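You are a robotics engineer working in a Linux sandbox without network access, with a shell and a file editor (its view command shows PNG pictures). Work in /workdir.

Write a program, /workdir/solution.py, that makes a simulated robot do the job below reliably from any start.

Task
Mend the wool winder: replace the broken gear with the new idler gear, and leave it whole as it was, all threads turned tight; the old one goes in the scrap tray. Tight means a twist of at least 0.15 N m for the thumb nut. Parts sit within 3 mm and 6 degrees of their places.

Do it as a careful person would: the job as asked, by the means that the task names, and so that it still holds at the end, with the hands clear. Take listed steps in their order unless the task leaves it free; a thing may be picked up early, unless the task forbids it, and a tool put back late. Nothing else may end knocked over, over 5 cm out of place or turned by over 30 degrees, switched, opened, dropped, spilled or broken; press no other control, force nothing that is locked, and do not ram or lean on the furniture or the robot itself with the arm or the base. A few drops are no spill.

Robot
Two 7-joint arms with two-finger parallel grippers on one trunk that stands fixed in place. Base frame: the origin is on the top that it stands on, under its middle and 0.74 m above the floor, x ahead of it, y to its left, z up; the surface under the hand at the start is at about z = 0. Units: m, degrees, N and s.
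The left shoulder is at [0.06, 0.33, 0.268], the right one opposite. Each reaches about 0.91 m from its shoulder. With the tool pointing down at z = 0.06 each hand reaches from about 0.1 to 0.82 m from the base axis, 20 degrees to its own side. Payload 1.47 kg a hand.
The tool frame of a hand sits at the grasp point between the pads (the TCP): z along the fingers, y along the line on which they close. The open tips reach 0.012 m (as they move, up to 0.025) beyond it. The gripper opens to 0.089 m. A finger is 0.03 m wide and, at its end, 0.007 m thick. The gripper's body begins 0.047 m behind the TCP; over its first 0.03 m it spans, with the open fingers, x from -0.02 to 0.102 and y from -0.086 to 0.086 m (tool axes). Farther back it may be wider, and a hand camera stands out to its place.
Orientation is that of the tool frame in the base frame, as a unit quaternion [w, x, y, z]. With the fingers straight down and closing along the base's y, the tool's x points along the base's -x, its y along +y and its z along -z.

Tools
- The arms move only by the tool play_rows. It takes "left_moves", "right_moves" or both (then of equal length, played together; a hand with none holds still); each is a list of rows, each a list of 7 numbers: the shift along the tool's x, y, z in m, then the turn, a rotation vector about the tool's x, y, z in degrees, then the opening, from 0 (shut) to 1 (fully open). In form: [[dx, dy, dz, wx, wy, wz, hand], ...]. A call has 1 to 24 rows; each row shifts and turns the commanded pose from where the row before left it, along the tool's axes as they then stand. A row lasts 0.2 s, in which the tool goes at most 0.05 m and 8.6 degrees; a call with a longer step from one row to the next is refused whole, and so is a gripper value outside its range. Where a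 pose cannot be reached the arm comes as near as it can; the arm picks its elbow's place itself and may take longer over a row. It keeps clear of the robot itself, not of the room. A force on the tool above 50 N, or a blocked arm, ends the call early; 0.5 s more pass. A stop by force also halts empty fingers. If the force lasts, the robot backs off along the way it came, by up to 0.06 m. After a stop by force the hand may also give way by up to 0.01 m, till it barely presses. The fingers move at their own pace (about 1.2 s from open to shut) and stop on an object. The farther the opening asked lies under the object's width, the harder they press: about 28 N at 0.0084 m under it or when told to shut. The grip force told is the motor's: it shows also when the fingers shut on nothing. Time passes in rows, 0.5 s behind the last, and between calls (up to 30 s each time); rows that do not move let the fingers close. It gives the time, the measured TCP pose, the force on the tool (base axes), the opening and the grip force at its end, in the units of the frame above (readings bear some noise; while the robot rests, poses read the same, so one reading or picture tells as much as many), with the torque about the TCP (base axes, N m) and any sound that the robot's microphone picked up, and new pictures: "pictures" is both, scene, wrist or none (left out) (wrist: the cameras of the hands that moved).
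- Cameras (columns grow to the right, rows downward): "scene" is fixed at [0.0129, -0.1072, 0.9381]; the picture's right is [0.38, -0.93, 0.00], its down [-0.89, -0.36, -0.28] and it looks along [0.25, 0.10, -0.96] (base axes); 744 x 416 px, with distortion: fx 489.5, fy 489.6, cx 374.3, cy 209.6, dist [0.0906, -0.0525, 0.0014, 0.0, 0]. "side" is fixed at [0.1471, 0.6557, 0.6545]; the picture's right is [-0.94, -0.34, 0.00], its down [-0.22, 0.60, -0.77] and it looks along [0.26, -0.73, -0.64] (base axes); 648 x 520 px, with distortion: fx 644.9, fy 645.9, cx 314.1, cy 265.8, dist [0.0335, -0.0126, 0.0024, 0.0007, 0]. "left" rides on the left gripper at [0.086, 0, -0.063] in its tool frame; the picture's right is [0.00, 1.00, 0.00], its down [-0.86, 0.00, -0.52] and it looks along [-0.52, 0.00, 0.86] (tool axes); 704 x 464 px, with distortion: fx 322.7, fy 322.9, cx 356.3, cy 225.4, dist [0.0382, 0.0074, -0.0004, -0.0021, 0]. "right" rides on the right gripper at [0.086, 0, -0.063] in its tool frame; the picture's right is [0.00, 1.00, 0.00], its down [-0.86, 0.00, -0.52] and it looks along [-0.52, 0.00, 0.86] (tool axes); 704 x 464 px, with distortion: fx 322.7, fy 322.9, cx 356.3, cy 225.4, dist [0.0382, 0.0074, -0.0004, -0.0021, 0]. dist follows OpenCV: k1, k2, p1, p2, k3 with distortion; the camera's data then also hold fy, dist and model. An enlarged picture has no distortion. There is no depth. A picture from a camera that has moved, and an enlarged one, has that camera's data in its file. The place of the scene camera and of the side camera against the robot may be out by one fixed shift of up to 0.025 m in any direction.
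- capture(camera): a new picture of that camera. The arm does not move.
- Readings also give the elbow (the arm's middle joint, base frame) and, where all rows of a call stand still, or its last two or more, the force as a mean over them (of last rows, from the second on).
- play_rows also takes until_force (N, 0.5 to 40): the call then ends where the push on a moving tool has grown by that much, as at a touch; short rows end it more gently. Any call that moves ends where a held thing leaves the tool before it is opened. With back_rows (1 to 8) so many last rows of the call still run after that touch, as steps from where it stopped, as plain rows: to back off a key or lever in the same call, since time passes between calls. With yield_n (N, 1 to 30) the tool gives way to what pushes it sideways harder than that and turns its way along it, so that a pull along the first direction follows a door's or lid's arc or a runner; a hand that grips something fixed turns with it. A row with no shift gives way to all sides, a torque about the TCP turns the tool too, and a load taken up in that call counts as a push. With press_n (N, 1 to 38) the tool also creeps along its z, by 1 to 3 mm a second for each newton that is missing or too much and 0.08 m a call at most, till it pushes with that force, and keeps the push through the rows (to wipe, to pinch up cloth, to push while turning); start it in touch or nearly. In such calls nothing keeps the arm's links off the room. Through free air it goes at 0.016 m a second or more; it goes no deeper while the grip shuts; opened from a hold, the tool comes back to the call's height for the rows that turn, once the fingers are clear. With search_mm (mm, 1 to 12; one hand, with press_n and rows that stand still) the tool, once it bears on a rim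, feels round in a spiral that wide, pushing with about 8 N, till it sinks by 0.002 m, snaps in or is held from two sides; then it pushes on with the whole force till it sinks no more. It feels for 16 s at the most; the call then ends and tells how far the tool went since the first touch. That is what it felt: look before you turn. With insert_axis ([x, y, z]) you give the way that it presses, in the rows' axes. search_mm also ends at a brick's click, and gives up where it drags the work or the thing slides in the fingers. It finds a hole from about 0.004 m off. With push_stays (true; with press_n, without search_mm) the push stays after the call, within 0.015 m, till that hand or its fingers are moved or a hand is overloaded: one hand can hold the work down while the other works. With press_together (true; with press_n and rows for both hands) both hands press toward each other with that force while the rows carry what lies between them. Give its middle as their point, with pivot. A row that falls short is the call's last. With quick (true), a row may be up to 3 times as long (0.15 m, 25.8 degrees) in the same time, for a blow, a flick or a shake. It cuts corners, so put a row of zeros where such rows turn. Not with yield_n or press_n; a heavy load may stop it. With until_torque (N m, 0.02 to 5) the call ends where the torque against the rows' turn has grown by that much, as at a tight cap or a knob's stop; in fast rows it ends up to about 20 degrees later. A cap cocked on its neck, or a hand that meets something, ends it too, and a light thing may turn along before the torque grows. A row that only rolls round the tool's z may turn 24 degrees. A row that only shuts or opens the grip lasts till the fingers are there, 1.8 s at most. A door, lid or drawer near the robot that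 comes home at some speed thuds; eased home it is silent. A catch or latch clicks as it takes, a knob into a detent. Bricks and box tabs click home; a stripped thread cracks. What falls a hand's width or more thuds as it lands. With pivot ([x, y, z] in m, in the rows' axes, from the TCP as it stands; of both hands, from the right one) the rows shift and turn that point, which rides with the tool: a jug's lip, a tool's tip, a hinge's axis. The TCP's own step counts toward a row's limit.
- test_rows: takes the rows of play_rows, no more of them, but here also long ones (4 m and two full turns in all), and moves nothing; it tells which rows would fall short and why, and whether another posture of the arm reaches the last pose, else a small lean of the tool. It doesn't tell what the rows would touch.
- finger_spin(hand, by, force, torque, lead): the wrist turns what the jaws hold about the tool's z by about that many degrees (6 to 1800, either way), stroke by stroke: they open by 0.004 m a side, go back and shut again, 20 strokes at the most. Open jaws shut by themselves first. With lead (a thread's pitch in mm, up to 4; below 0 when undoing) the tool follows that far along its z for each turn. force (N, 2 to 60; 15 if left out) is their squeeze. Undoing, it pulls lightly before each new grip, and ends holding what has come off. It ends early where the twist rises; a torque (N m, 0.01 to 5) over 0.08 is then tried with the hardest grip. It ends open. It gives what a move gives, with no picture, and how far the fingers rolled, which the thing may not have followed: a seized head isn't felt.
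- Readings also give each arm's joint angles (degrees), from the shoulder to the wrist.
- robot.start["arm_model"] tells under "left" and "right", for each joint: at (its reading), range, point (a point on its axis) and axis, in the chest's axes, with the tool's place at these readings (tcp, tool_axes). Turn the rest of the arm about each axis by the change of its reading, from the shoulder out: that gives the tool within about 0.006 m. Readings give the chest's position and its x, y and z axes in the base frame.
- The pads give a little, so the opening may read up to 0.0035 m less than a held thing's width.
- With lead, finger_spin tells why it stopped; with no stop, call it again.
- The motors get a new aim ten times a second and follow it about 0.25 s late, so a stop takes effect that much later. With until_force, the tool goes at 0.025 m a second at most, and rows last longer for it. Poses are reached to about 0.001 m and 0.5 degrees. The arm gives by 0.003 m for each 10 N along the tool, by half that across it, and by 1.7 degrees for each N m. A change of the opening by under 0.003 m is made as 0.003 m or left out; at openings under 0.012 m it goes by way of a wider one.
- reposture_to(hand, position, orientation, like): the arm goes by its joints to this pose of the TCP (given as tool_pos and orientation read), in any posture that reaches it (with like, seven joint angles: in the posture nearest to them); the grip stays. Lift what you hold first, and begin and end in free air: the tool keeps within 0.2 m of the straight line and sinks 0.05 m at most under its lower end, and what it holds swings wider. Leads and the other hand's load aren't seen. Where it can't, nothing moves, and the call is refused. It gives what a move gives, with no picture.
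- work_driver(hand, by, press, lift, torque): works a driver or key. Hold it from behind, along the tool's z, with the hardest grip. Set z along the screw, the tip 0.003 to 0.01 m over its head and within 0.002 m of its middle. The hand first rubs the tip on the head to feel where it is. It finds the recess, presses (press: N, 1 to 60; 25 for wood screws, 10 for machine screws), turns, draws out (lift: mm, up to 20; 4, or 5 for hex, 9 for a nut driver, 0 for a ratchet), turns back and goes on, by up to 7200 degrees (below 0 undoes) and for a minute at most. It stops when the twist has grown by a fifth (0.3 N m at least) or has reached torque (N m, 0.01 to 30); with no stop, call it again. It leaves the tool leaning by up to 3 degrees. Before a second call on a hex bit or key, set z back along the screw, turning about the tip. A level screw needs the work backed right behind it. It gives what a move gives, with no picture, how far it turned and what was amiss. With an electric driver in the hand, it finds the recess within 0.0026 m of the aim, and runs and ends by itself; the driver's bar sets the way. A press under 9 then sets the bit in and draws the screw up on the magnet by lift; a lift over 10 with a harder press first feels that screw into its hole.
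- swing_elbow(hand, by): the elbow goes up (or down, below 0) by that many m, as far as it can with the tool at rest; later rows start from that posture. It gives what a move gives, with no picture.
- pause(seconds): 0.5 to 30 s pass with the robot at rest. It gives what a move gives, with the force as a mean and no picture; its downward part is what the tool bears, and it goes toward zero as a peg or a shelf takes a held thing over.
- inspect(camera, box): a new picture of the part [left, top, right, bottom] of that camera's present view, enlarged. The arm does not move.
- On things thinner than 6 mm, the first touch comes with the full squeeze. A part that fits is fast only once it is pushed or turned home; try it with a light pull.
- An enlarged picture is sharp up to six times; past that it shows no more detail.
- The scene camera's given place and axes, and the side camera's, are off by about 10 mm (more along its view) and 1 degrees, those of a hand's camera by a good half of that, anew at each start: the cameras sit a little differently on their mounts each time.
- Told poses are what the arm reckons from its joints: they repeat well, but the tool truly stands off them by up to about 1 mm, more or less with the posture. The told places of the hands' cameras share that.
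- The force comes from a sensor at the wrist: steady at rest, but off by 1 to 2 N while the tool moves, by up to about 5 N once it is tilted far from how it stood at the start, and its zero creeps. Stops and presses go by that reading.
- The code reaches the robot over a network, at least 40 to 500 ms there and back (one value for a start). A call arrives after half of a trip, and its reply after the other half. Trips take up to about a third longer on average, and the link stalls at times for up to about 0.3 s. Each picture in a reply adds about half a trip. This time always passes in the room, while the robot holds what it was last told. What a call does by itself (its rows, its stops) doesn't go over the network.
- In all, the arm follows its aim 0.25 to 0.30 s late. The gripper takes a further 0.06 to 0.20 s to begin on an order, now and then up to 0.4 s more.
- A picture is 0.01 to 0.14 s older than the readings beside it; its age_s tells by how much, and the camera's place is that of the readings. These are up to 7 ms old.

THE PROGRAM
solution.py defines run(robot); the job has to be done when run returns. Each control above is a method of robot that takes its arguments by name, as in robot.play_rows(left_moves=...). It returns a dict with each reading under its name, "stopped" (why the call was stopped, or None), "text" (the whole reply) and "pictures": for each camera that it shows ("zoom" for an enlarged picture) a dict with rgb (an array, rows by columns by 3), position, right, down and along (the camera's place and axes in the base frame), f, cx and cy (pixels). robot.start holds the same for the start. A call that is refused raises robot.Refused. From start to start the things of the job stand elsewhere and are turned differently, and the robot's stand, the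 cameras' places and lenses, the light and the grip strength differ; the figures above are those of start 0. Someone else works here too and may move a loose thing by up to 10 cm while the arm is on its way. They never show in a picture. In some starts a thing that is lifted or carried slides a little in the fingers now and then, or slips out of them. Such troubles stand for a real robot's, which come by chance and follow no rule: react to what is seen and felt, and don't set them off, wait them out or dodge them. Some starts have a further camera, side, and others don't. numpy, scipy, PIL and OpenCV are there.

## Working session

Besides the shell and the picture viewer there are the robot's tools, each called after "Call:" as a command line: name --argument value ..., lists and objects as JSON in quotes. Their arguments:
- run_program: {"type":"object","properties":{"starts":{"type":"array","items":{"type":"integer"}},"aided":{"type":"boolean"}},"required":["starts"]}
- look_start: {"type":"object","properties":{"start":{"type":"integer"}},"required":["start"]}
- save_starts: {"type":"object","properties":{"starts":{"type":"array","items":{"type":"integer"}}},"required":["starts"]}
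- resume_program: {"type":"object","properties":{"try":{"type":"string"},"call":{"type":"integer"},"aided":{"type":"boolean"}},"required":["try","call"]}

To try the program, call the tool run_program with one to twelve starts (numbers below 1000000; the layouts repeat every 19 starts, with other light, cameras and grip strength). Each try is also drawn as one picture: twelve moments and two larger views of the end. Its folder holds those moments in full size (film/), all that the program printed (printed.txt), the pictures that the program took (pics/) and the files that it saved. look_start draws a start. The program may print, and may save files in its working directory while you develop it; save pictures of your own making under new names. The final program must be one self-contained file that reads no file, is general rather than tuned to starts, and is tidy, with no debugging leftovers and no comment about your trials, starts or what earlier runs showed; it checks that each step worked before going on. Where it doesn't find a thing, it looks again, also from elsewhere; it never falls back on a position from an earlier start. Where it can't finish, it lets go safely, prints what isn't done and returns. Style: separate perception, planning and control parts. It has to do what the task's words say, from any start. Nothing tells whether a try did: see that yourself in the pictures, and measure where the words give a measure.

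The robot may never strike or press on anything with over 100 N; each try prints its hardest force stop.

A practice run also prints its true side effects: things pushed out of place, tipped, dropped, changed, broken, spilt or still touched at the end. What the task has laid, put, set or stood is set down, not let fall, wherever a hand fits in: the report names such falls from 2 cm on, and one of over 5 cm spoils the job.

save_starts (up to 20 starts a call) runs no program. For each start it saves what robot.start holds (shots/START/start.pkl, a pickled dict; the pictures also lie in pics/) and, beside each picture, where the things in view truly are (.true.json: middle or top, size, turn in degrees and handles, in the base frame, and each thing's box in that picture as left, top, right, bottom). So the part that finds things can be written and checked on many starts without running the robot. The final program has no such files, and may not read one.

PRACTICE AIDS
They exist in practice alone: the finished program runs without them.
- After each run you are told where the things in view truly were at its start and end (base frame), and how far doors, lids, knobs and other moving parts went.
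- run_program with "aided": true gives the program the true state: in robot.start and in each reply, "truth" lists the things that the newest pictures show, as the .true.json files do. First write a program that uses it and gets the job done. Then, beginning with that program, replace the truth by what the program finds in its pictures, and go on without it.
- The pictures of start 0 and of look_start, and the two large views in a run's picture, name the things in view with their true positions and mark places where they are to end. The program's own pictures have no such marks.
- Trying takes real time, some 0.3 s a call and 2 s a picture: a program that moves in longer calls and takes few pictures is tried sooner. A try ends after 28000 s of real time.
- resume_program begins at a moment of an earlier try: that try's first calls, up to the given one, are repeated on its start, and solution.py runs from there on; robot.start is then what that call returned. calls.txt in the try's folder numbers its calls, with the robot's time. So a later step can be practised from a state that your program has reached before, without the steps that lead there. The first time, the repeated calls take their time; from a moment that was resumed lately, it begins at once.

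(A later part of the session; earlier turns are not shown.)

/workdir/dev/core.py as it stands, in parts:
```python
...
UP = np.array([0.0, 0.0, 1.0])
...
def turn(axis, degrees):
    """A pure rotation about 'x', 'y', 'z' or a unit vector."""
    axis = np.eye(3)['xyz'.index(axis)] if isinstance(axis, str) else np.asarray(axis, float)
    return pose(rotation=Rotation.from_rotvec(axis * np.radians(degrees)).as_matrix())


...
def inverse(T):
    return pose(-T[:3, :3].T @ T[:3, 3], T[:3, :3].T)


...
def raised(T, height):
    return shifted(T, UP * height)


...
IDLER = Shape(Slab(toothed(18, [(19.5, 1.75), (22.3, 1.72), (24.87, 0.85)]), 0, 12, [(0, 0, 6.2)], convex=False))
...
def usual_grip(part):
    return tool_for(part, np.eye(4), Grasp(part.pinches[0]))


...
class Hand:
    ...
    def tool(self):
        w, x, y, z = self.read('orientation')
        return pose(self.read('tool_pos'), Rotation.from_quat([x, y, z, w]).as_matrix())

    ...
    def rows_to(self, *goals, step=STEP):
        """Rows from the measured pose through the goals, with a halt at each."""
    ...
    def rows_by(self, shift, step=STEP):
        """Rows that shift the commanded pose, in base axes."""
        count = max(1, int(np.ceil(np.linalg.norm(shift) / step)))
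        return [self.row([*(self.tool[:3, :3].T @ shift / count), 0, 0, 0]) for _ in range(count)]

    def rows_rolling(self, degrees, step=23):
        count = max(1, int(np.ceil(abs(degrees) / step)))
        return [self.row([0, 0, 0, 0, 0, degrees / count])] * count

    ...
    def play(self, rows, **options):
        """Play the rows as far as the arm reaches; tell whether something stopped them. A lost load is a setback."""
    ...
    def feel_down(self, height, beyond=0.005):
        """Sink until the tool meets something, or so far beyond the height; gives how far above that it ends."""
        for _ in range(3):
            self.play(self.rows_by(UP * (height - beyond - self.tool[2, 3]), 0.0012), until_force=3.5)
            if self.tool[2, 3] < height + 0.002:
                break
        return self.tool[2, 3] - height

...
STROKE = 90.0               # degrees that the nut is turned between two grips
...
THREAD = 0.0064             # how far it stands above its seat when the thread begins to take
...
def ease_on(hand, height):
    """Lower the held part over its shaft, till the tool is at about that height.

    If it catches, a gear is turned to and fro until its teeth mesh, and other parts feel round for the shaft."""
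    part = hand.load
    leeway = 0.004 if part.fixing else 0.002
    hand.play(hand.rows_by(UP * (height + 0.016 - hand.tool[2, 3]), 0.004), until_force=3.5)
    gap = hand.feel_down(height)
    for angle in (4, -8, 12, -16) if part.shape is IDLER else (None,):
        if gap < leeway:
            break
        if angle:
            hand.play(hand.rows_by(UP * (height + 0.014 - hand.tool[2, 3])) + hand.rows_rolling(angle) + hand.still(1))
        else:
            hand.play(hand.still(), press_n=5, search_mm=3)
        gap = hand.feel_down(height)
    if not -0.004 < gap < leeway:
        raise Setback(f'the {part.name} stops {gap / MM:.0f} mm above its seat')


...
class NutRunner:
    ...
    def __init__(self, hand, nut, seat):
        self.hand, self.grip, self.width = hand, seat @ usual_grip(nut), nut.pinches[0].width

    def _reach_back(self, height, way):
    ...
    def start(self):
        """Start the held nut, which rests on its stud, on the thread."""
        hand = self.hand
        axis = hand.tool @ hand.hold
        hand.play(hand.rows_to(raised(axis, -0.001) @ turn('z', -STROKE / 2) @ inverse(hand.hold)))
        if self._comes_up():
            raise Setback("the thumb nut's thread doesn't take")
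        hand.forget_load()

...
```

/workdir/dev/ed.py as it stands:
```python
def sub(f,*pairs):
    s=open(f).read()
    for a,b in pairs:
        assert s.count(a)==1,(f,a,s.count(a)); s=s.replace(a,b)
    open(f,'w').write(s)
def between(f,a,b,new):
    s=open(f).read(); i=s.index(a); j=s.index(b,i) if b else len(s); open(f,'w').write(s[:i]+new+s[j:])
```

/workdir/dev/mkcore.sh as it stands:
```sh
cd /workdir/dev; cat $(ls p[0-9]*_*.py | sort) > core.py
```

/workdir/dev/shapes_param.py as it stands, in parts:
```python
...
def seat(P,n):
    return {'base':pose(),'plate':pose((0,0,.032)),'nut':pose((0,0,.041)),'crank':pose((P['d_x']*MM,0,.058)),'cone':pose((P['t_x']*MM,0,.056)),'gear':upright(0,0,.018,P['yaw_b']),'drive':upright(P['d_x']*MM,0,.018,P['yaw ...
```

Call:
run_program --starts '[1008,1009,1007,1005]' --aided true

```text
start 1008: the program ran to its end; ended at 653 s after 326 calls; force stops 0; side effects: none; picture: runs/048_start1008/film.png
truly, at the start (base frame, m): drive gear middle [0.315, 0.095, 0.043], turned -90.0 degrees; spindle gear middle [0.315, 0.011, 0.042], turned -90.0 degrees; idler gear middle [0.226, 0.13, 0.006], turned 143.0 degrees; bridge plate middle [0.315, 0.059, 0.036], turned -90.0 degrees; thumb nut middle [0.315, 0.047, 0.048], turned -90.0 degrees; crank middle [0.315, 0.109, 0.077], turned -90.0 degrees; winding cone middle [0.315, 0.007, 0.104], turned -90.0 degrees; broken gear middle [0.315, 0.047, 0.024], turned -90.0 degrees; dish top [0.295, -0.158, 0.004], turned -56.0 degrees; wool winder leaflet middle [0.56, 0.048, 0.133], turned -85.0 degrees; scrap tray middle [0.295, -0.158, 0.009], turned -56.0 degrees; finial middle [0.305, 0.39, 0.015], turned -180.0 degrees
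truly, at the end (base frame, m): drive gear middle [0.315, 0.095, 0.043], turned -91.0 degrees; spindle gear middle [0.315, 0.011, 0.042], turned -90.0 degrees; idler gear middle [0.315, 0.047, 0.024], turned -130.0 degrees; bridge plate middle [0.316, 0.058, 0.036], turned -90.0 degrees; thumb nut middle [0.315, 0.047, 0.047], turned 87.0 degrees; crank middle [0.315, 0.108, 0.077], turned -90.0 degrees; winding cone middle [0.315, 0.007, 0.104], turned -91.0 degrees; broken gear middle [0.296, -0.157, 0.01], turned -150.0 degrees; dish top [0.295, -0.158, 0.004], turned -56.0 degrees; bust section middle [0.358, 0.5, 0.04], turned -100.0 degrees; padded arm middle [0.223, 0.534, 0.007], turned -86.0 degrees; padded arm middle [0.222, 0.454, 0.007], turned -93.0 degrees; finial middle [0.305, 0.39, 0.015], turned -180.0 degrees; dress form foot middle [0.285, 0.65, 0.013], turned -90.0 degrees
DONE 326 calls

start 1009: the program ran to its end; ended at 645 s after 346 calls; force stops 0; side effects: none; picture: runs/048_start1009/film.png
truly, at the start (base frame, m): drive gear middle [0.365, -0.005, 0.043], turned -90.0 degrees; spindle gear middle [0.365, -0.089, 0.042], turned -90.0 degrees; idler gear middle [0.441, 0.041, 0.006], turned -99.0 degrees; bridge plate middle [0.365, -0.041, 0.036], turned -90.0 degrees; thumb nut middle [0.365, -0.053, 0.048], turned -90.0 degrees; crank middle [0.365, 0.008, 0.077], turned -90.0 degrees; winding cone middle [0.365, -0.093, 0.104], turned -90.0 degrees; broken gear middle [0.365, -0.053, 0.024], turned -90.0 degrees; dish top [0.37, -0.308, 0.004], turned -58.0 degrees; scrap tray middle [0.37, -0.308, 0.009], turned -58.0 degrees; wool winder leaflet middle [0.617, -0.079, 0.133], turned -94.0 degrees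; finial middle [0.355, 0.29, 0.015], turned 180.0 degrees
truly, at the end (base frame, m): drive gear middle [0.365, -0.005, 0.043], turned -91.0 degrees; spindle gear middle [0.365, -0.089, 0.042], turned -90.0 degrees; idler gear middle [0.365, -0.053, 0.024], turned 150.0 degrees; bridge plate middle [0.365, -0.04, 0.036], turned -90.0 degrees; thumb nut middle [0.365, -0.053, 0.047], turned -68.0 degrees; crank middle [0.365, 0.009, 0.077], turned -91.0 degrees; winding cone middle [0.365, -0.093, 0.104], turned -91.0 degrees; broken gear middle [0.37, -0.309, 0.01], turned 165.0 degrees; dish top [0.37, -0.308, 0.004], turned -58.0 degrees; dress form foot middle [0.335, 0.55, 0.013], turned -90.0 degrees; padded arm middle [0.273, 0.434, 0.007], turned -86.0 degrees; bust section middle [0.408, 0.4, 0.04], turned -100.0 degrees; padded arm middle [0.272, 0.354, 0.007], turned -93.0 degrees
#121 Setback: the thumb nut slipped out of the fingers.
DONE 346 calls

start 1007: the program ran to its end; ended at 683 s after 321 calls; force stops 0; side effects: none; picture: runs/048_start1007/film.png
truly, at the start (base frame, m): drive gear middle [0.365, 0.045, 0.043], turned -90.0 degrees; spindle gear middle [0.365, -0.039, 0.042], turned -90.0 degrees; idler gear middle [0.249, 0.238, 0.006], turned 18.0 degrees; bridge plate middle [0.365, 0.009, 0.036], turned -90.0 degrees; thumb nut middle [0.365, -0.003, 0.048], turned -90.0 degrees; crank middle [0.365, 0.058, 0.077], turned -90.0 degrees; winding cone middle [0.365, -0.043, 0.104], turned -90.0 degrees; broken gear middle [0.365, -0.003, 0.024], turned -90.0 degrees; dish top [0.225, -0.19, 0.004], turned -75.0 degrees; wool winder leaflet middle [0.567, 0.053, 0.133], turned -104.0 degrees; finial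 middle [0.355, 0.34, 0.015], turned 180.0 degrees; scrap tray middle [0.225, -0.19, 0.009], turned -75.0 degrees; padded arm middle [0.272, 0.404, 0.007], turned -93.0 degrees; bust section middle [0.408, 0.45, 0.04], turned -100.0 degrees
truly, at the end (base frame, m): drive gear middle [0.365, 0.045, 0.043], turned -91.0 degrees; spindle gear middle [0.365, -0.039, 0.042], turned -91.0 degrees; idler gear middle [0.365, -0.004, 0.024], turned 30.0 degrees; bridge plate middle [0.365, 0.009, 0.036], turned -90.0 degrees; thumb nut middle [0.365, -0.003, 0.047], turned -4.0 degrees; crank middle [0.365, 0.058, 0.077], turned -91.0 degrees; winding cone middle [0.365, -0.043, 0.104], turned -91.0 degrees; broken gear middle [0.226, -0.19, 0.01], turned -120.0 degrees; dish top [0.225, -0.19, 0.004], turned -75.0 degrees; padded arm middle [0.274, 0.484, 0.007], turned -86.0 degrees; bust section middle [0.408, 0.45, 0.04], turned -100.0 degrees; dress form foot middle [0.335, 0.6, 0.013], turned -90.0 degrees; padded arm middle [0.272, 0.404, 0.007], turned -93.0 degrees; finial middle [0.355, 0.34, 0.015], turned 180.0 degrees
DONE 321 calls

start 1005: the program ran to its end; ended at 621 s after 333 calls; force stops 0; side effects: none; picture: runs/048_start1005/film.png
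truly, at the start (base frame, m): drive gear middle [0.365, 0.045, 0.043], turned -90.0 degrees; spindle gear middle [0.365, -0.039, 0.042], turned -90.0 degrees; idler gear middle [0.207, 0.064, 0.006], turned -148.0 degrees; bridge plate middle [0.365, 0.009, 0.036], turned -90.0 degrees; thumb nut middle [0.365, -0.003, 0.048], turned -90.0 degrees; crank middle [0.365, 0.058, 0.077], turned -90.0 degrees; winding cone middle [0.365, -0.043, 0.104], turned -90.0 degrees; broken gear middle [0.365, -0.003, 0.024], turned -90.0 degrees; dish top [0.244, -0.138, 0.004], turned -96.0 degrees; wool winder leaflet middle [0.579, 0.1, 0.133], turned -90.0 degrees; scrap tray middle [0.244, -0.138, 0.009], turned -96.0 degrees; finial middle [0.355, 0.34, 0.015], turned 180.0 degrees
truly, at the end (base frame, m): drive gear middle [0.365, 0.045, 0.043], turned -91.0 degrees; spindle gear middle [0.365, -0.039, 0.042], turned -90.0 degrees; idler gear middle [0.365, -0.003, 0.024], turned -110.0 degrees; bridge plate middle [0.365, 0.01, 0.036], turned -90.0 degrees; thumb nut middle [0.365, -0.003, 0.047], turned 52.0 degrees; crank middle [0.365, 0.059, 0.077], turned -91.0 degrees; winding cone middle [0.365, -0.043, 0.104], turned -91.0 degrees; broken gear middle [0.243, -0.137, 0.01], turned -135.0 degrees; dish top [0.244, -0.138, 0.004], turned -96.0 degrees; padded arm middle [0.274, 0.484, 0.007], turned -86.0 degrees; bust section middle [0.408, 0.45, 0.04], turned -100.0 degrees; dress form foot middle [0.335, 0.6, 0.013], turned -90.0 degrees; padded arm middle [0.272, 0.404, 0.007], turned -93.0 degrees; finial middle [0.355, 0.34, 0.015], turned 180.0 degrees; waist section middle [0.265, 0.73, 0.013], turned -105.0 degrees
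DONE 333 calls
```

```bash
cd /workdir; for s in 1007 1008 1009 1005; do echo "== $s"; grep -n -A22 "step 8" runs/048_start$s/log.txt | grep -E "ease_on|start|rec thumb" | cut -c1-200 ; done
```

```text
== 1007
268-    rec thumb nut OK (258.18 -80.05 -0.23 | -0.0 -0.0 89.8) d [ 0.07 -0.39 -0.23  0.01 -0.    0.04] score 0.87 n 175 tint 0.91 fits 1 0.1s mid [258.18 -80.05   6.72] TRUE [258. -79.   7.] yaw 2.0 
271-    rec thumb nut OK (258.22 -80.08 0.00 | -0.0 -0.0 89.7) d [ 0.01 -0.14  0.    0.01 -0.   -0.  ] score 0.88 n 156 tint 0.96 fits 1 0.1s mid [258.22 -80.08   6.95] TRUE [258. -79.   7.] yaw 2.0 t
278-    rec thumb nut OK (365.76 -5.61 75.41 | -0.1 -0.4 104.9) d [-0.2  -0.21 -0.29  0.14  0.02  0.  ] score 0.87 n 127 tint 0.93 fits 1 0.0s mid [365.76  -5.65  82.36] TRUE [366.  -4.  83.] yaw 16.0
282-#209 427s fit/ease_on r (364.40 -3.70 91.10 | -0.1 -0.4 -90.2) F [0.4 0.3 0.4] Tz 0.010 w 23.1/28 j3 30 j7 -37
283-#210 431s fit/ease_on/feel_down r (365.30 -4.30 75.40 | -0.1 -0.4 -90.2) F [0.3 0.4 0.6] Tz 0.000 w 23.1/28 j3 29 j7 -36 TOUCH
284-#211 433s fit/start r (364.80 -4.10 75.30 | -0.0 -0.4 -135.4) F [ 0.  -0.9  3.4] Tz 0.040 w 23.1/28 j3 24 j7 8
285-#212 435s fit/start/_comes_up/lift r (364.80 -4.10 75.30 | -0.0 -0.4 -135.3) F [0.2 0.  0.5] Tz -0.010 w 23.1/28 j3 24 j7 8 TOUCH
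== 1008
267-    rec thumb nut OK (414.51 -172.59 -0.43 | -0.0 0.0 135.6) d [-0.49  1.4  -0.43 -0.   -0.01  0.07] score 0.90 n 176 tint 0.94 fits 1 0.1s mid [ 414.51 -172.59    6.52] TRUE [ 415. -174.    7.] y
270-    rec thumb nut OK (414.81 -172.63 0.15 | -0.0 0.0 135.5) d [ 0.08  0.02  0.15 -0.   -0.01 -0.01] score 0.91 n 157 tint 0.72 fits 1 0.1s mid [ 414.81 -172.63    7.1 ] TRUE [ 415. -174.    7.] ya
279-    rec thumb nut OK (315.34 47.37 75.79 | 0.2 -0.0 -119.4) d [-0.23  0.7   0.38  0.18  0.02  0.  ] score 0.87 n 126 tint 0.91 fits 1 0.0s mid [315.31  47.38  82.74] TRUE [316.  47.  82.] yaw 108.
283-#210 406s fit/ease_on r (315.70 47.80 91.10 | -0.3 0.0 -89.8) F [0.  0.2 0.3] Tz 0.010 w 23.1/28 j3 60 j7 -18
284-#211 410s fit/ease_on/feel_down r (315.00 47.40 75.70 | -0.3 0.0 -89.8) F [-0.4 -0.3  0.6] Tz 0.030 w 23.1/28 j3 57 j7 -16 TOUCH
== 1009
295-    rec thumb nut OK (283.71 112.51 -0.35 | 0.0 -0.0 0.2) d [-0.17 -1.09 -0.35  0.01 -0.01  0.06] score 0.91 n 176 tint 0.91 fits 1 0.1s mid [283.71 112.51   6.6 ] TRUE [283. 114.   7.] yaw -74.0 
298-    rec thumb nut OK (283.51 112.40 0.33 | 0.0 -0.0 0.1) d [-0.31 -0.3   0.33  0.01 -0.   -0.02] score 0.89 n 164 tint 0.95 fits 1 0.1s mid [283.51 112.39   7.28] TRUE [283. 114.   7.] yaw -74.0 t
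305-    rec thumb nut OK (366.85 -54.00 76.11 | 0.1 -0.3 29.8) d [ 1.42  0.13  0.12 -0.03 -0.01 -0.  ] score 0.76 n 138 tint 0.88 fits 2 0.1s mid [366.83 -54.04  83.06] TRUE [366. -53.  83.] yaw -45.0
309-#227 407s fit/ease_on r (364.40 -52.90 90.70 | -0.3 -0.3 -90.3) F [ 0.2  0.4 -0.3] Tz 0.000 w 23.1/28 j3 13 j7 -47
310-#228 411s fit/ease_on/feel_down r (364.80 -53.60 75.30 | -0.2 -0.3 -90.3) F [ 0.1 -0.1  0.6] Tz -0.010 w 23.1/28 j3 13 j7 -46 TOUCH
311-#229 413s fit/start r (365.30 -53.80 75.20 | -0.1 -0.5 -135.5) F [-2.1 -3.1  3.8] Tz 0.010 w 23.1/28 j3 11 j7 -1
312-#230 414s fit/start/_comes_up/lift r (365.30 -53.80 75.20 | -0.1 -0.5 -135.3) F [-1.7 -3.2  0.2] Tz -0.010 w 23.1/28 j3 11 j7 -2 TOUCH
== 1005
265-    rec thumb nut OK (340.08 -209.32 -0.26 | -0.0 0.0 135.5) d [-1.6   0.6  -0.26  0.01 -0.01  0.05] score 0.89 n 175 tint 0.94 fits 1 0.1s mid [ 340.08 -209.32    6.69] TRUE [ 341. -210.    7.] y
268-    rec thumb nut OK (340.10 -209.26 0.29 | -0.0 0.0 135.4) d [-0.1  -0.03  0.29  0.01 -0.01 -0.01] score 0.89 n 164 tint 0.96 fits 1 0.1s mid [ 340.1  -209.27    7.24] TRUE [ 341. -210.    7.] ya
275-    rec thumb nut OK (365.85 -1.94 75.84 | -0.1 -0.3 -174.9) d [-0.68  0.81  0.44  0.25 -0.03 -0.  ] score 0.81 n 136 tint 0.87 fits 1 0.0s mid [365.88  -1.95  82.79] TRUE [366.  -2.  83.] yaw 74.
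279-#207 372s fit/ease_on r (365.30 -2.90 91.60 | 0.2 -0.3 -91.8) F [ 0.2  0.2 -0.2] Tz 0.000 w 23.0/28 j3 36 j7 -34
280-#208 376s fit/ease_on/feel_down r (364.90 -3.80 75.60 | 0.1 -0.2 -91.9) F [ 0.2 -0.4  0.5] Tz -0.010 w 23.0/28 j3 35 j7 -32 TOUCH
281-#209 378s fit/start r (364.60 -3.70 75.50 | 0.2 -0.1 -136.7) F [-1.2 -1.1  2.8] Tz 0.020 w 23.0/28 j3 29 j7 10
282-#210 379s fit/start/_comes_up/lift r (364.60 -3.70 75.50 | 0.1 -0.1 -136.6) F [-0.3  0.   0.1] Tz -0.030 w 23.0/28 j3 29 j7 10 TOUCH
```

```bash
cd /workdir; for s in 1007 1008; do echo "== $s"; sed -n 195,240p runs/047_start$s/calls.txt | awk '{printf "%s:%s:%s  ",$1,$2,substr($4,1,4)}'; echo; done; head -3 runs/047_start1007/calls.txt
```

```text
== 1007
195:416.5:play  196:416.9:test  197:419.9:play  198:420.2:insp  199:420.6:insp  200:422.1:play  201:423.5:play  202:427.3:play  203:429.6:play  204:431.7:play  205:434.3:play  206:434.6:test  207:437.3:play  208:437.6:insp  209:438.0:insp  210:439.5:play  211:440.9:play  212:444.9:play  213:447.1:play  214:448.8:play  215:449.9:play  216:452.3:play  217:459.1:play  218:461.3:play  219:467.9:play  220:470.4:play  221:476.9:play  222:479.8:play  223:486.3:play  224:488.6:play  225:495.2:play  226:497.5:play  227:504.0:play  228:506.5:play  229:512.9:play  230:515.1:play  231:521.6:play  232:523.8:play  233:530.9:play  234:533.3:play  235:540.7:play  236:543.1:play  237:544.3:play  238:549.6:play  239:552.0:play  240:553.2:play  
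== 1008
195:397.9:insp  196:399.5:play  197:401.1:play  198:401.3:test  199:406.2:play  200:406.4:insp  201:406.6:insp  202:407.9:play  203:409.2:play  204:412.7:play  205:414.8:play  206:416.7:play  207:419.2:play  208:419.5:test  209:422.0:play  210:422.1:insp  211:422.4:insp  212:423.6:play  213:425.0:play  214:428.4:play  215:430.5:play  216:432.2:play  217:433.1:play  218:435.6:play  219:442.1:play  220:444.2:play  221:450.3:play  222:452.6:play  223:458.8:play  224:460.9:play  225:466.9:play  226:469.2:play  227:475.4:play  228:477.7:play  229:484.8:play  230:487.8:play  231:494.1:play  232:496.4:play  233:502.6:play  234:504.9:play  235:511.9:play  236:514.2:play  237:520.6:play  238:523.8:play  239:524.9:play  240:530.8:play  
1 1.2 s play_rows
2 4.4 s reposture_to
3 5.6 s play_rows
```

```bash
cd /workdir; cat > solution.py <<'EOF'
import sys; sys.path.insert(0,'/workdir/dev'); import harness
from core import *
def run(robot):
    s=robot.start
    def show(tag,r):
        print(tag,r['right_tool_pos'],r['right_ft_force'],r['right_torque'],r['right_grip_width'],r['stopped'] and r['stopped'][:30],[l for l in r['text'].split('\n') if 'heard' in l])
    show('start',s)
    w=(0.0236-0.02)/0.0888
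    def still(): return robot.play_rows(right_moves=[[0,0,0,0,0,0,w]]*2)
    show('still',still())
    r=robot.capture(camera='right'); print([(t['name'],t['centre'],t.get('tilt')) for t in r['truth'] if t['name'] in('thumb nut','bridge plate','idler gear')])
    for k in range(4):
        show('turn',robot.play_rows(right_moves=[[0,0,0.0001,0,0,7.5,w]]*3+[[0,0,0,0,0,0,w]]*2))
    show('pull',robot.play_rows(right_moves=[[0,0,-0.001,0,0,0,w]]*6+[[0,0,0,0,0,0,w]],until_force=5))
EOF
```

```text
(no output)
```

Call:
resume_program --try "047_start1007" --call 203 --aided true

```text
start 1007: the program ran to its end; ended at 441 s after 7 calls; force stops 0; side effects: ww nut is still touched; picture: runs/049_start1007/film.png
truly, at the start (base frame, m): drive gear middle [0.365, 0.045, 0.043], turned -90.0 degrees; spindle gear middle [0.365, -0.039, 0.042], turned -90.0 degrees; idler gear middle [0.249, 0.238, 0.006], turned 18.0 degrees; bridge plate middle [0.365, 0.009, 0.036], turned -90.0 degrees; thumb nut middle [0.365, -0.003, 0.048], turned -90.0 degrees; crank middle [0.365, 0.058, 0.077], turned -90.0 degrees; winding cone middle [0.365, -0.043, 0.104], turned -90.0 degrees; broken gear middle [0.365, -0.003, 0.024], turned -90.0 degrees; dish top [0.225, -0.19, 0.004], turned -75.0 degrees; wool winder leaflet middle [0.567, 0.053, 0.133], turned -104.0 degrees; finial middle [0.355, 0.34, 0.015], turned 180.0 degrees; scrap tray middle [0.225, -0.19, 0.009], turned -75.0 degrees; padded arm middle [0.272, 0.404, 0.007], turned -93.0 degrees; bust section middle [0.408, 0.45, 0.04], turned -100.0 degrees
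truly, at the end (base frame, m): drive gear middle [0.365, 0.045, 0.043], turned -91.0 degrees; spindle gear middle [0.365, -0.039, 0.042], turned -90.0 degrees; idler gear middle [0.365, -0.003, 0.024], turned 50.0 degrees; bridge plate middle [0.365, 0.008, 0.036], turned -90.0 degrees; thumb nut middle [0.365, -0.003, 0.053], turned -103.0 degrees; crank middle [0.258, 0.102, 0.019], turned -91.0 degrees; winding cone middle [0.185, 0.007, 0.048], turned -135.0 degrees; broken gear middle [0.225, -0.191, 0.01], turned -120.0 degrees; dish top [0.225, -0.19, 0.004], turned -75.0 degrees; wool winder leaflet middle [0.567, 0.053, 0.133], turned -104.0 degrees; scrap tray middle [0.225, -0.19, 0.009], turned -75.0 degrees; finial middle [0.355, 0.34, 0.015], turned 180.0 degrees; padded arm middle [0.274, 0.484, 0.007], turned -86.0 degrees; bust section middle [0.408, 0.45, 0.04], turned -100.0 degrees; dress form foot middle [0.335, 0.6, 0.013], turned -90.0 degrees; padded arm middle [0.272, 0.404, 0.007], turned -93.0 degrees
start [0.3661, -0.0035, 0.0766] [-0.2, 1.0, -0.8] [-0.14, -0.02, 0.0] 0.024 None []
still [0.3662, -0.0035, 0.0765] [-0.2, 0.7, -1.0] [-0.09, -0.02, 0.0] 0.024 None []
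[('idler gear', [0.365, -0.003, 0.024], 0), ('bridge plate', [0.365, 0.008, 0.036], 0), ('thumb nut', [0.365, -0.003, 0.054], 2)]
turn [0.3658, -0.0034, 0.076] [0.0, 1.4, -3.9] [-0.1, -0.06, 0.01] 0.024 None []
turn [0.3659, -0.0036, 0.076] [-0.6, 0.6, -0.5] [-0.15, -0.05, 0.01] 0.024 None []
turn [0.3659, -0.0038, 0.0759] [-2.1, -1.7, 0.4] [-0.07, 0.01, 0.0] 0.024 None []
turn [0.3656, -0.0041, 0.0755] [-2.1, -2.4, -0.1] [-0.03, -0.11, 0.02] 0.024 None []
pull [0.3656, -0.0041, 0.0755] [-1.2, -1.2, -2.0] [-0.1, -0.06, -0.02] 0.024 stopped in row 4 (right hand): []
```

```bash
cd /workdir; sed -n 135,190p runs/047_start1005/calls.txt | awk '{printf "%s:%s:%s  ",$1,$2,substr($4,1,4)}'; echo; grep -A34 "step 6" runs/048_start1005/log.txt | grep -E "ease_on|rec new|fit winder" | cut -c1-200
```

```text
135:270.5:insp  136:270.8:test  137:275.0:play  138:275.0:insp  139:278.7:play  140:280.1:play  141:283.9:play  142:284.1:test  143:287.3:play  144:288.5:swin  145:288.5:insp  146:289.6:play  147:291.8:play  148:294.8:play  149:296.1:play  150:299.3:play  151:299.4:insp  152:299.5:insp  153:299.9:test  154:302.2:play  155:302.3:insp  156:306.0:play  157:306.0:insp  158:307.5:play  159:308.9:play  160:309.0:test  161:311.8:play  162:311.9:insp  163:312.0:insp  164:313.1:play  165:315.7:play  166:317.5:play  167:318.8:play  168:319.8:play  169:320.9:play  170:322.3:play  171:323.6:play  172:324.7:play  173:325.9:play  174:327.2:play  175:328.4:play  176:329.5:play  177:330.7:play  178:332.1:play  179:333.3:play  180:334.5:play  181:335.6:play  182:337.1:play  183:338.3:play  184:339.5:play  185:341.9:play  186:341.9:test  187:343.7:play  188:343.8:insp  189:343.9:insp  190:345.0:play  
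    rec new gear OK (206.57 64.24 0.05 | 0.0 0.0 12.5) d [-1.77 -1.82  0.05  0.    0.    0.08] score 0.87 n 164 tint 0.70 fits 1 0.1s mid [206.57  64.24   6.05] TRUE [207.  64.   6.] yaw -148.0 tilt 0
    rec new gear OK (206.35 63.89 0.46 | -0.0 0.0 12.5) d [-0.21 -0.33  0.46 -0.    0.01  0.02] score 0.88 n 164 tint 0.77 fits 1 0.1s mid [206.35  63.89   6.46] TRUE [207.  64.   6.] yaw -148.0 tilt 
    rec new gear OK (365.44 -0.97 76.77 | -0.2 0.3 50.6) d [-0.27  0.71  0.37 -0.26 -0.01  0.13] score 0.88 n 162 tint 0.75 fits 1 0.0s mid [365.44  -0.94  82.77] TRUE [365.  -1.  82.] yaw -110.0 tilt
    fit winder (364.87 -2.81 -0.15 | -0.1 0.0 90.4) score 0.80 n 369 mount 
#170 318s fit/ease_on r (365.10 -2.50 60.50 | 0.1 0.4 -80.0) F [-0.3  0.2  0.1] Tz 0.000 w 48.6/28 j3 30 j7 -45
#171 320s fit/ease_on/feel_down r (365.10 -3.40 54.80 | 0.1 0.4 -79.9) F [-0.1 -0.5 -0.2] Tz 0.000 w 48.6/28 j3 29 j7 -44 TOUCH
#172 323s fit/ease_on/feel_down r (365.30 -3.10 44.10 | 0.1 0.4 -79.9) F [-0.3 -0.6  0.8] Tz 0.000 w 48.6/28 j3 29 j7 -43 TOUCH
    rec new gear OK (365.01 -2.49 18.54 | -0.1 0.1 50.5) d [ 0.16  0.31  0.69 -0.08  0.07  0.12] score 0.90 n 148 tint 0.71 fits 1 0.0s mid [365.01  -2.48  24.54] TRUE [365.  -3.  24.] yaw -110.0 tilt
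```

```bash
cd /workdir; cat > solution.py <<'EOF'
import sys; sys.path.insert(0,'/workdir/dev'); import harness
from core import *
def run(robot):
    s=robot.start
    def show(tag,r):
        print(tag,r['right_tool_pos'],r['right_orientation'],r['right_ft_force'],r['right_torque'],r['right_grip_width'],r['stopped'] and r['stopped'][:30],[l for l in r['text'].split('\n') if 'heard' in l])
    show('start',s)
    r=robot.inspect(camera='right',box=[230,100,470,300]); print([(t['name'],t['centre'],t.get('yaw'),t.get('tilt')) for t in r['truth'] if t['name'] in('drive gear','spindle gear','idler gear')])
EOF
```

```text
(no output)
```

Call:
resume_program --try "047_start1005" --call 168 --aided true

```text
start 1005: the program ran to its end; ended at 320 s after 1 calls; force stops 0; side effects: ww idler is still touched; picture: runs/050_start1005/film.png
truly, at the start (base frame, m): drive gear middle [0.365, 0.045, 0.043], turned -90.0 degrees; spindle gear middle [0.365, -0.039, 0.042], turned -90.0 degrees; idler gear middle [0.207, 0.064, 0.006], turned -148.0 degrees; bridge plate middle [0.365, 0.009, 0.036], turned -90.0 degrees; thumb nut middle [0.365, -0.003, 0.048], turned -90.0 degrees; crank middle [0.365, 0.058, 0.077], turned -90.0 degrees; winding cone middle [0.365, -0.043, 0.104], turned -90.0 degrees; broken gear middle [0.365, -0.003, 0.024], turned -90.0 degrees; dish top [0.244, -0.138, 0.004], turned -96.0 degrees; wool winder leaflet middle [0.579, 0.1, 0.133], turned -90.0 degrees; scrap tray middle [0.244, -0.138, 0.009], turned -96.0 degrees; finial middle [0.355, 0.34, 0.015], turned 180.0 degrees
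truly, at the end (base frame, m): drive gear middle [0.365, 0.045, 0.043], turned -90.0 degrees; spindle gear middle [0.365, -0.039, 0.042], turned -90.0 degrees; idler gear middle [0.365, -0.003, 0.035], turned -130.0 degrees; bridge plate middle [0.33, -0.318, 0.005], turned -180.0 degrees; thumb nut middle [0.342, -0.209, 0.007], turned 21.0 degrees; crank middle [0.257, -0.019, 0.019], turned -135.0 degrees; winding cone middle [0.462, -0.198, 0.048], turned -90.0 degrees; broken gear middle [0.243, -0.137, 0.01], turned -150.0 degrees; dish top [0.244, -0.138, 0.004], turned -96.0 degrees; scrap tray middle [0.244, -0.138, 0.009], turned -96.0 degrees; wool winder leaflet middle [0.579, 0.1, 0.133], turned -90.0 degrees; finial middle [0.355, 0.34, 0.015], turned 180.0 degrees; padded arm middle [0.274, 0.484, 0.007], turned -86.0 degrees; bust section middle [0.408, 0.45, 0.04], turned -100.0 degrees; dress form foot middle [0.335, 0.6, 0.013], turned -90.0 degrees; padded arm middle [0.272, 0.404, 0.007], turned -93.0 degrees
start [0.3657, -0.0028, 0.0548] [-0.003, 0.761, 0.649, 0.005] [-0.7, -0.9, 0.5] [0.03, -0.06, 0.0] 0.0486 stopped in row 2 (right hand): []
[('drive gear', [0.365, 0.045, 0.043], -90.0, 0), ('spindle gear', [0.365, -0.039, 0.042], -90.0, 0), ('idler gear', [0.365, -0.003, 0.035], -130.0, 0)]
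```

```bash
cd /workdir; cat > solution.py <<'EOF'
import sys; sys.path.insert(0,'/workdir/dev'); import harness
from core import *
def run(robot):
    s=robot.start
    def show(tag,r):
        print(tag,r['t'],r['right_tool_pos'],r['right_ft_force'],r['right_torque'],r['right_grip_width'],r['stopped'] and r['stopped'][:130],[l for l in r['text'].split('\n') if not l.startswith(('t:','left','right','chest'))])
    w=(0.049-0.02)/0.0888
    show('search',robot.play_rows(right_moves=[[0,0,0,0,0,0,w]]*2,press_n=5,search_mm=3))
    r=robot.inspect(camera='right',box=[230,100,470,300]); print([(t['name'],t['centre'],t.get('yaw'),t.get('tilt')) for t in r['truth'] if t['name'] in('drive gear','spindle gear','idler gear')])
EOF
```

```text
(no output)
```

Call:
resume_program --try "047_start1005" --call 168 --aided true

```text
start 1005: the program ran to its end; ended at 323 s after 2 calls; force stops 0; side effects: ww idler is still touched; picture: runs/051_start1005/film.png
truly, at the start (base frame, m): drive gear middle [0.365, 0.045, 0.043], turned -90.0 degrees; spindle gear middle [0.365, -0.039, 0.042], turned -90.0 degrees; idler gear middle [0.207, 0.064, 0.006], turned -148.0 degrees; bridge plate middle [0.365, 0.009, 0.036], turned -90.0 degrees; thumb nut middle [0.365, -0.003, 0.048], turned -90.0 degrees; crank middle [0.365, 0.058, 0.077], turned -90.0 degrees; winding cone middle [0.365, -0.043, 0.104], turned -90.0 degrees; broken gear middle [0.365, -0.003, 0.024], turned -90.0 degrees; dish top [0.244, -0.138, 0.004], turned -96.0 degrees; wool winder leaflet middle [0.579, 0.1, 0.133], turned -90.0 degrees; scrap tray middle [0.244, -0.138, 0.009], turned -96.0 degrees; finial middle [0.355, 0.34, 0.015], turned 180.0 degrees
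truly, at the end (base frame, m): drive gear middle [0.365, 0.045, 0.043], turned -90.0 degrees; spindle gear middle [0.365, -0.039, 0.042], turned -90.0 degrees; idler gear middle [0.365, -0.003, 0.024], turned -130.0 degrees; bridge plate middle [0.33, -0.318, 0.005], turned -180.0 degrees; thumb nut middle [0.342, -0.209, 0.007], turned 21.0 degrees; crank middle [0.257, -0.019, 0.019], turned -135.0 degrees; broken gear middle [0.243, -0.137, 0.01], turned -150.0 degrees; dish top [0.244, -0.138, 0.004], turned -96.0 degrees; scrap tray middle [0.244, -0.138, 0.009], turned -96.0 degrees; wool winder leaflet middle [0.579, 0.1, 0.133], turned -90.0 degrees; finial middle [0.355, 0.34, 0.015], turned 180.0 degrees; padded arm middle [0.274, 0.484, 0.007], turned -86.0 degrees; bust section middle [0.408, 0.45, 0.04], turned -100.0 degrees; dress form foot middle [0.335, 0.6, 0.013], turned -90.0 degrees; padded arm middle [0.272, 0.404, 0.007], turned -93.0 degrees; waist section middle [0.265, 0.73, 0.013], turned -105.0 degrees
search 322.8 [0.365, -0.003, 0.0437] [-0.2, -0.5, 0.3] [0.04, -0.04, 0.0] 0.0486 stopped in row 2 (right hand): it sank and bears again, or is held from two sides; the commanded pose is now the measured one ['the right tool went since the first touch: [-0.0006, -0.0002, -0.0105]', 'stopped in row 2 (right hand): it sank and bears again, or is held from two sides; the commanded pose is now the measured one']
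[('drive gear', [0.365, 0.045, 0.043], -90.0, 0), ('spindle gear', [0.365, -0.039, 0.042], -90.0, 0), ('idler gear', [0.365, -0.003, 0.024], -130.0, 0)]
```

```bash
cd /workdir/dev; cat > e.py <<'EOF'
from ed import *
between('p9_job.py','    If it catches, a gear is turned','    if not -0.004 < gap < leeway:','''    If it catches, it feels round for the shaft, and a gear is turned to and fro until its teeth mesh."""
    part = hand.load
    leeway = 0.004 if part.fixing else 0.002
    hand.play(hand.rows_by(UP * (height + 0.016 - hand.tool[2, 3]), 0.004), until_force=3.5)
    for angle in (0, 4, -8, 12, -16) if part.shape is IDLER else (0,):
        if angle:
            hand.play(hand.rows_by(UP * (height + 0.014 - hand.tool[2, 3])) + hand.rows_rolling(angle) + hand.still(1))
        gap = hand.feel_down(height)
        if gap >= leeway:
            hand.play(hand.still(), press_n=5, search_mm=3)
            gap = hand.feel_down(height)
        if gap < leeway:
            break
''')
sub('p9_job.py',('''        self.hand, self.grip, self.width = hand, seat @ usual_grip(nut), nut.pinches[0].width
''','''        self.hand, self.seat = hand, seat
        self.grip, self.width = seat @ usual_grip(nut), nut.pinches[0].width
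'''),('''        axis = hand.tool @ hand.hold
        hand.play(hand.rows_to(raised(axis, -0.001) @ turn('z', -STROKE / 2) @ inverse(hand.hold)))
''','''        nut = hand.tool @ hand.hold
        push = 0.001 + max(0.0, nut[2, 3] - self.seat[2, 3] - THREAD)
        hand.play(hand.rows_to(raised(nut, -push) @ turn('z', -STROKE / 2) @ inverse(hand.hold)))
'''))
EOF
python3 e.py; sh mkcore.sh; awk 'length>120' core.py; cp core.py ../solution.py; python3 -c "import core"
```

```text
(no output)
```

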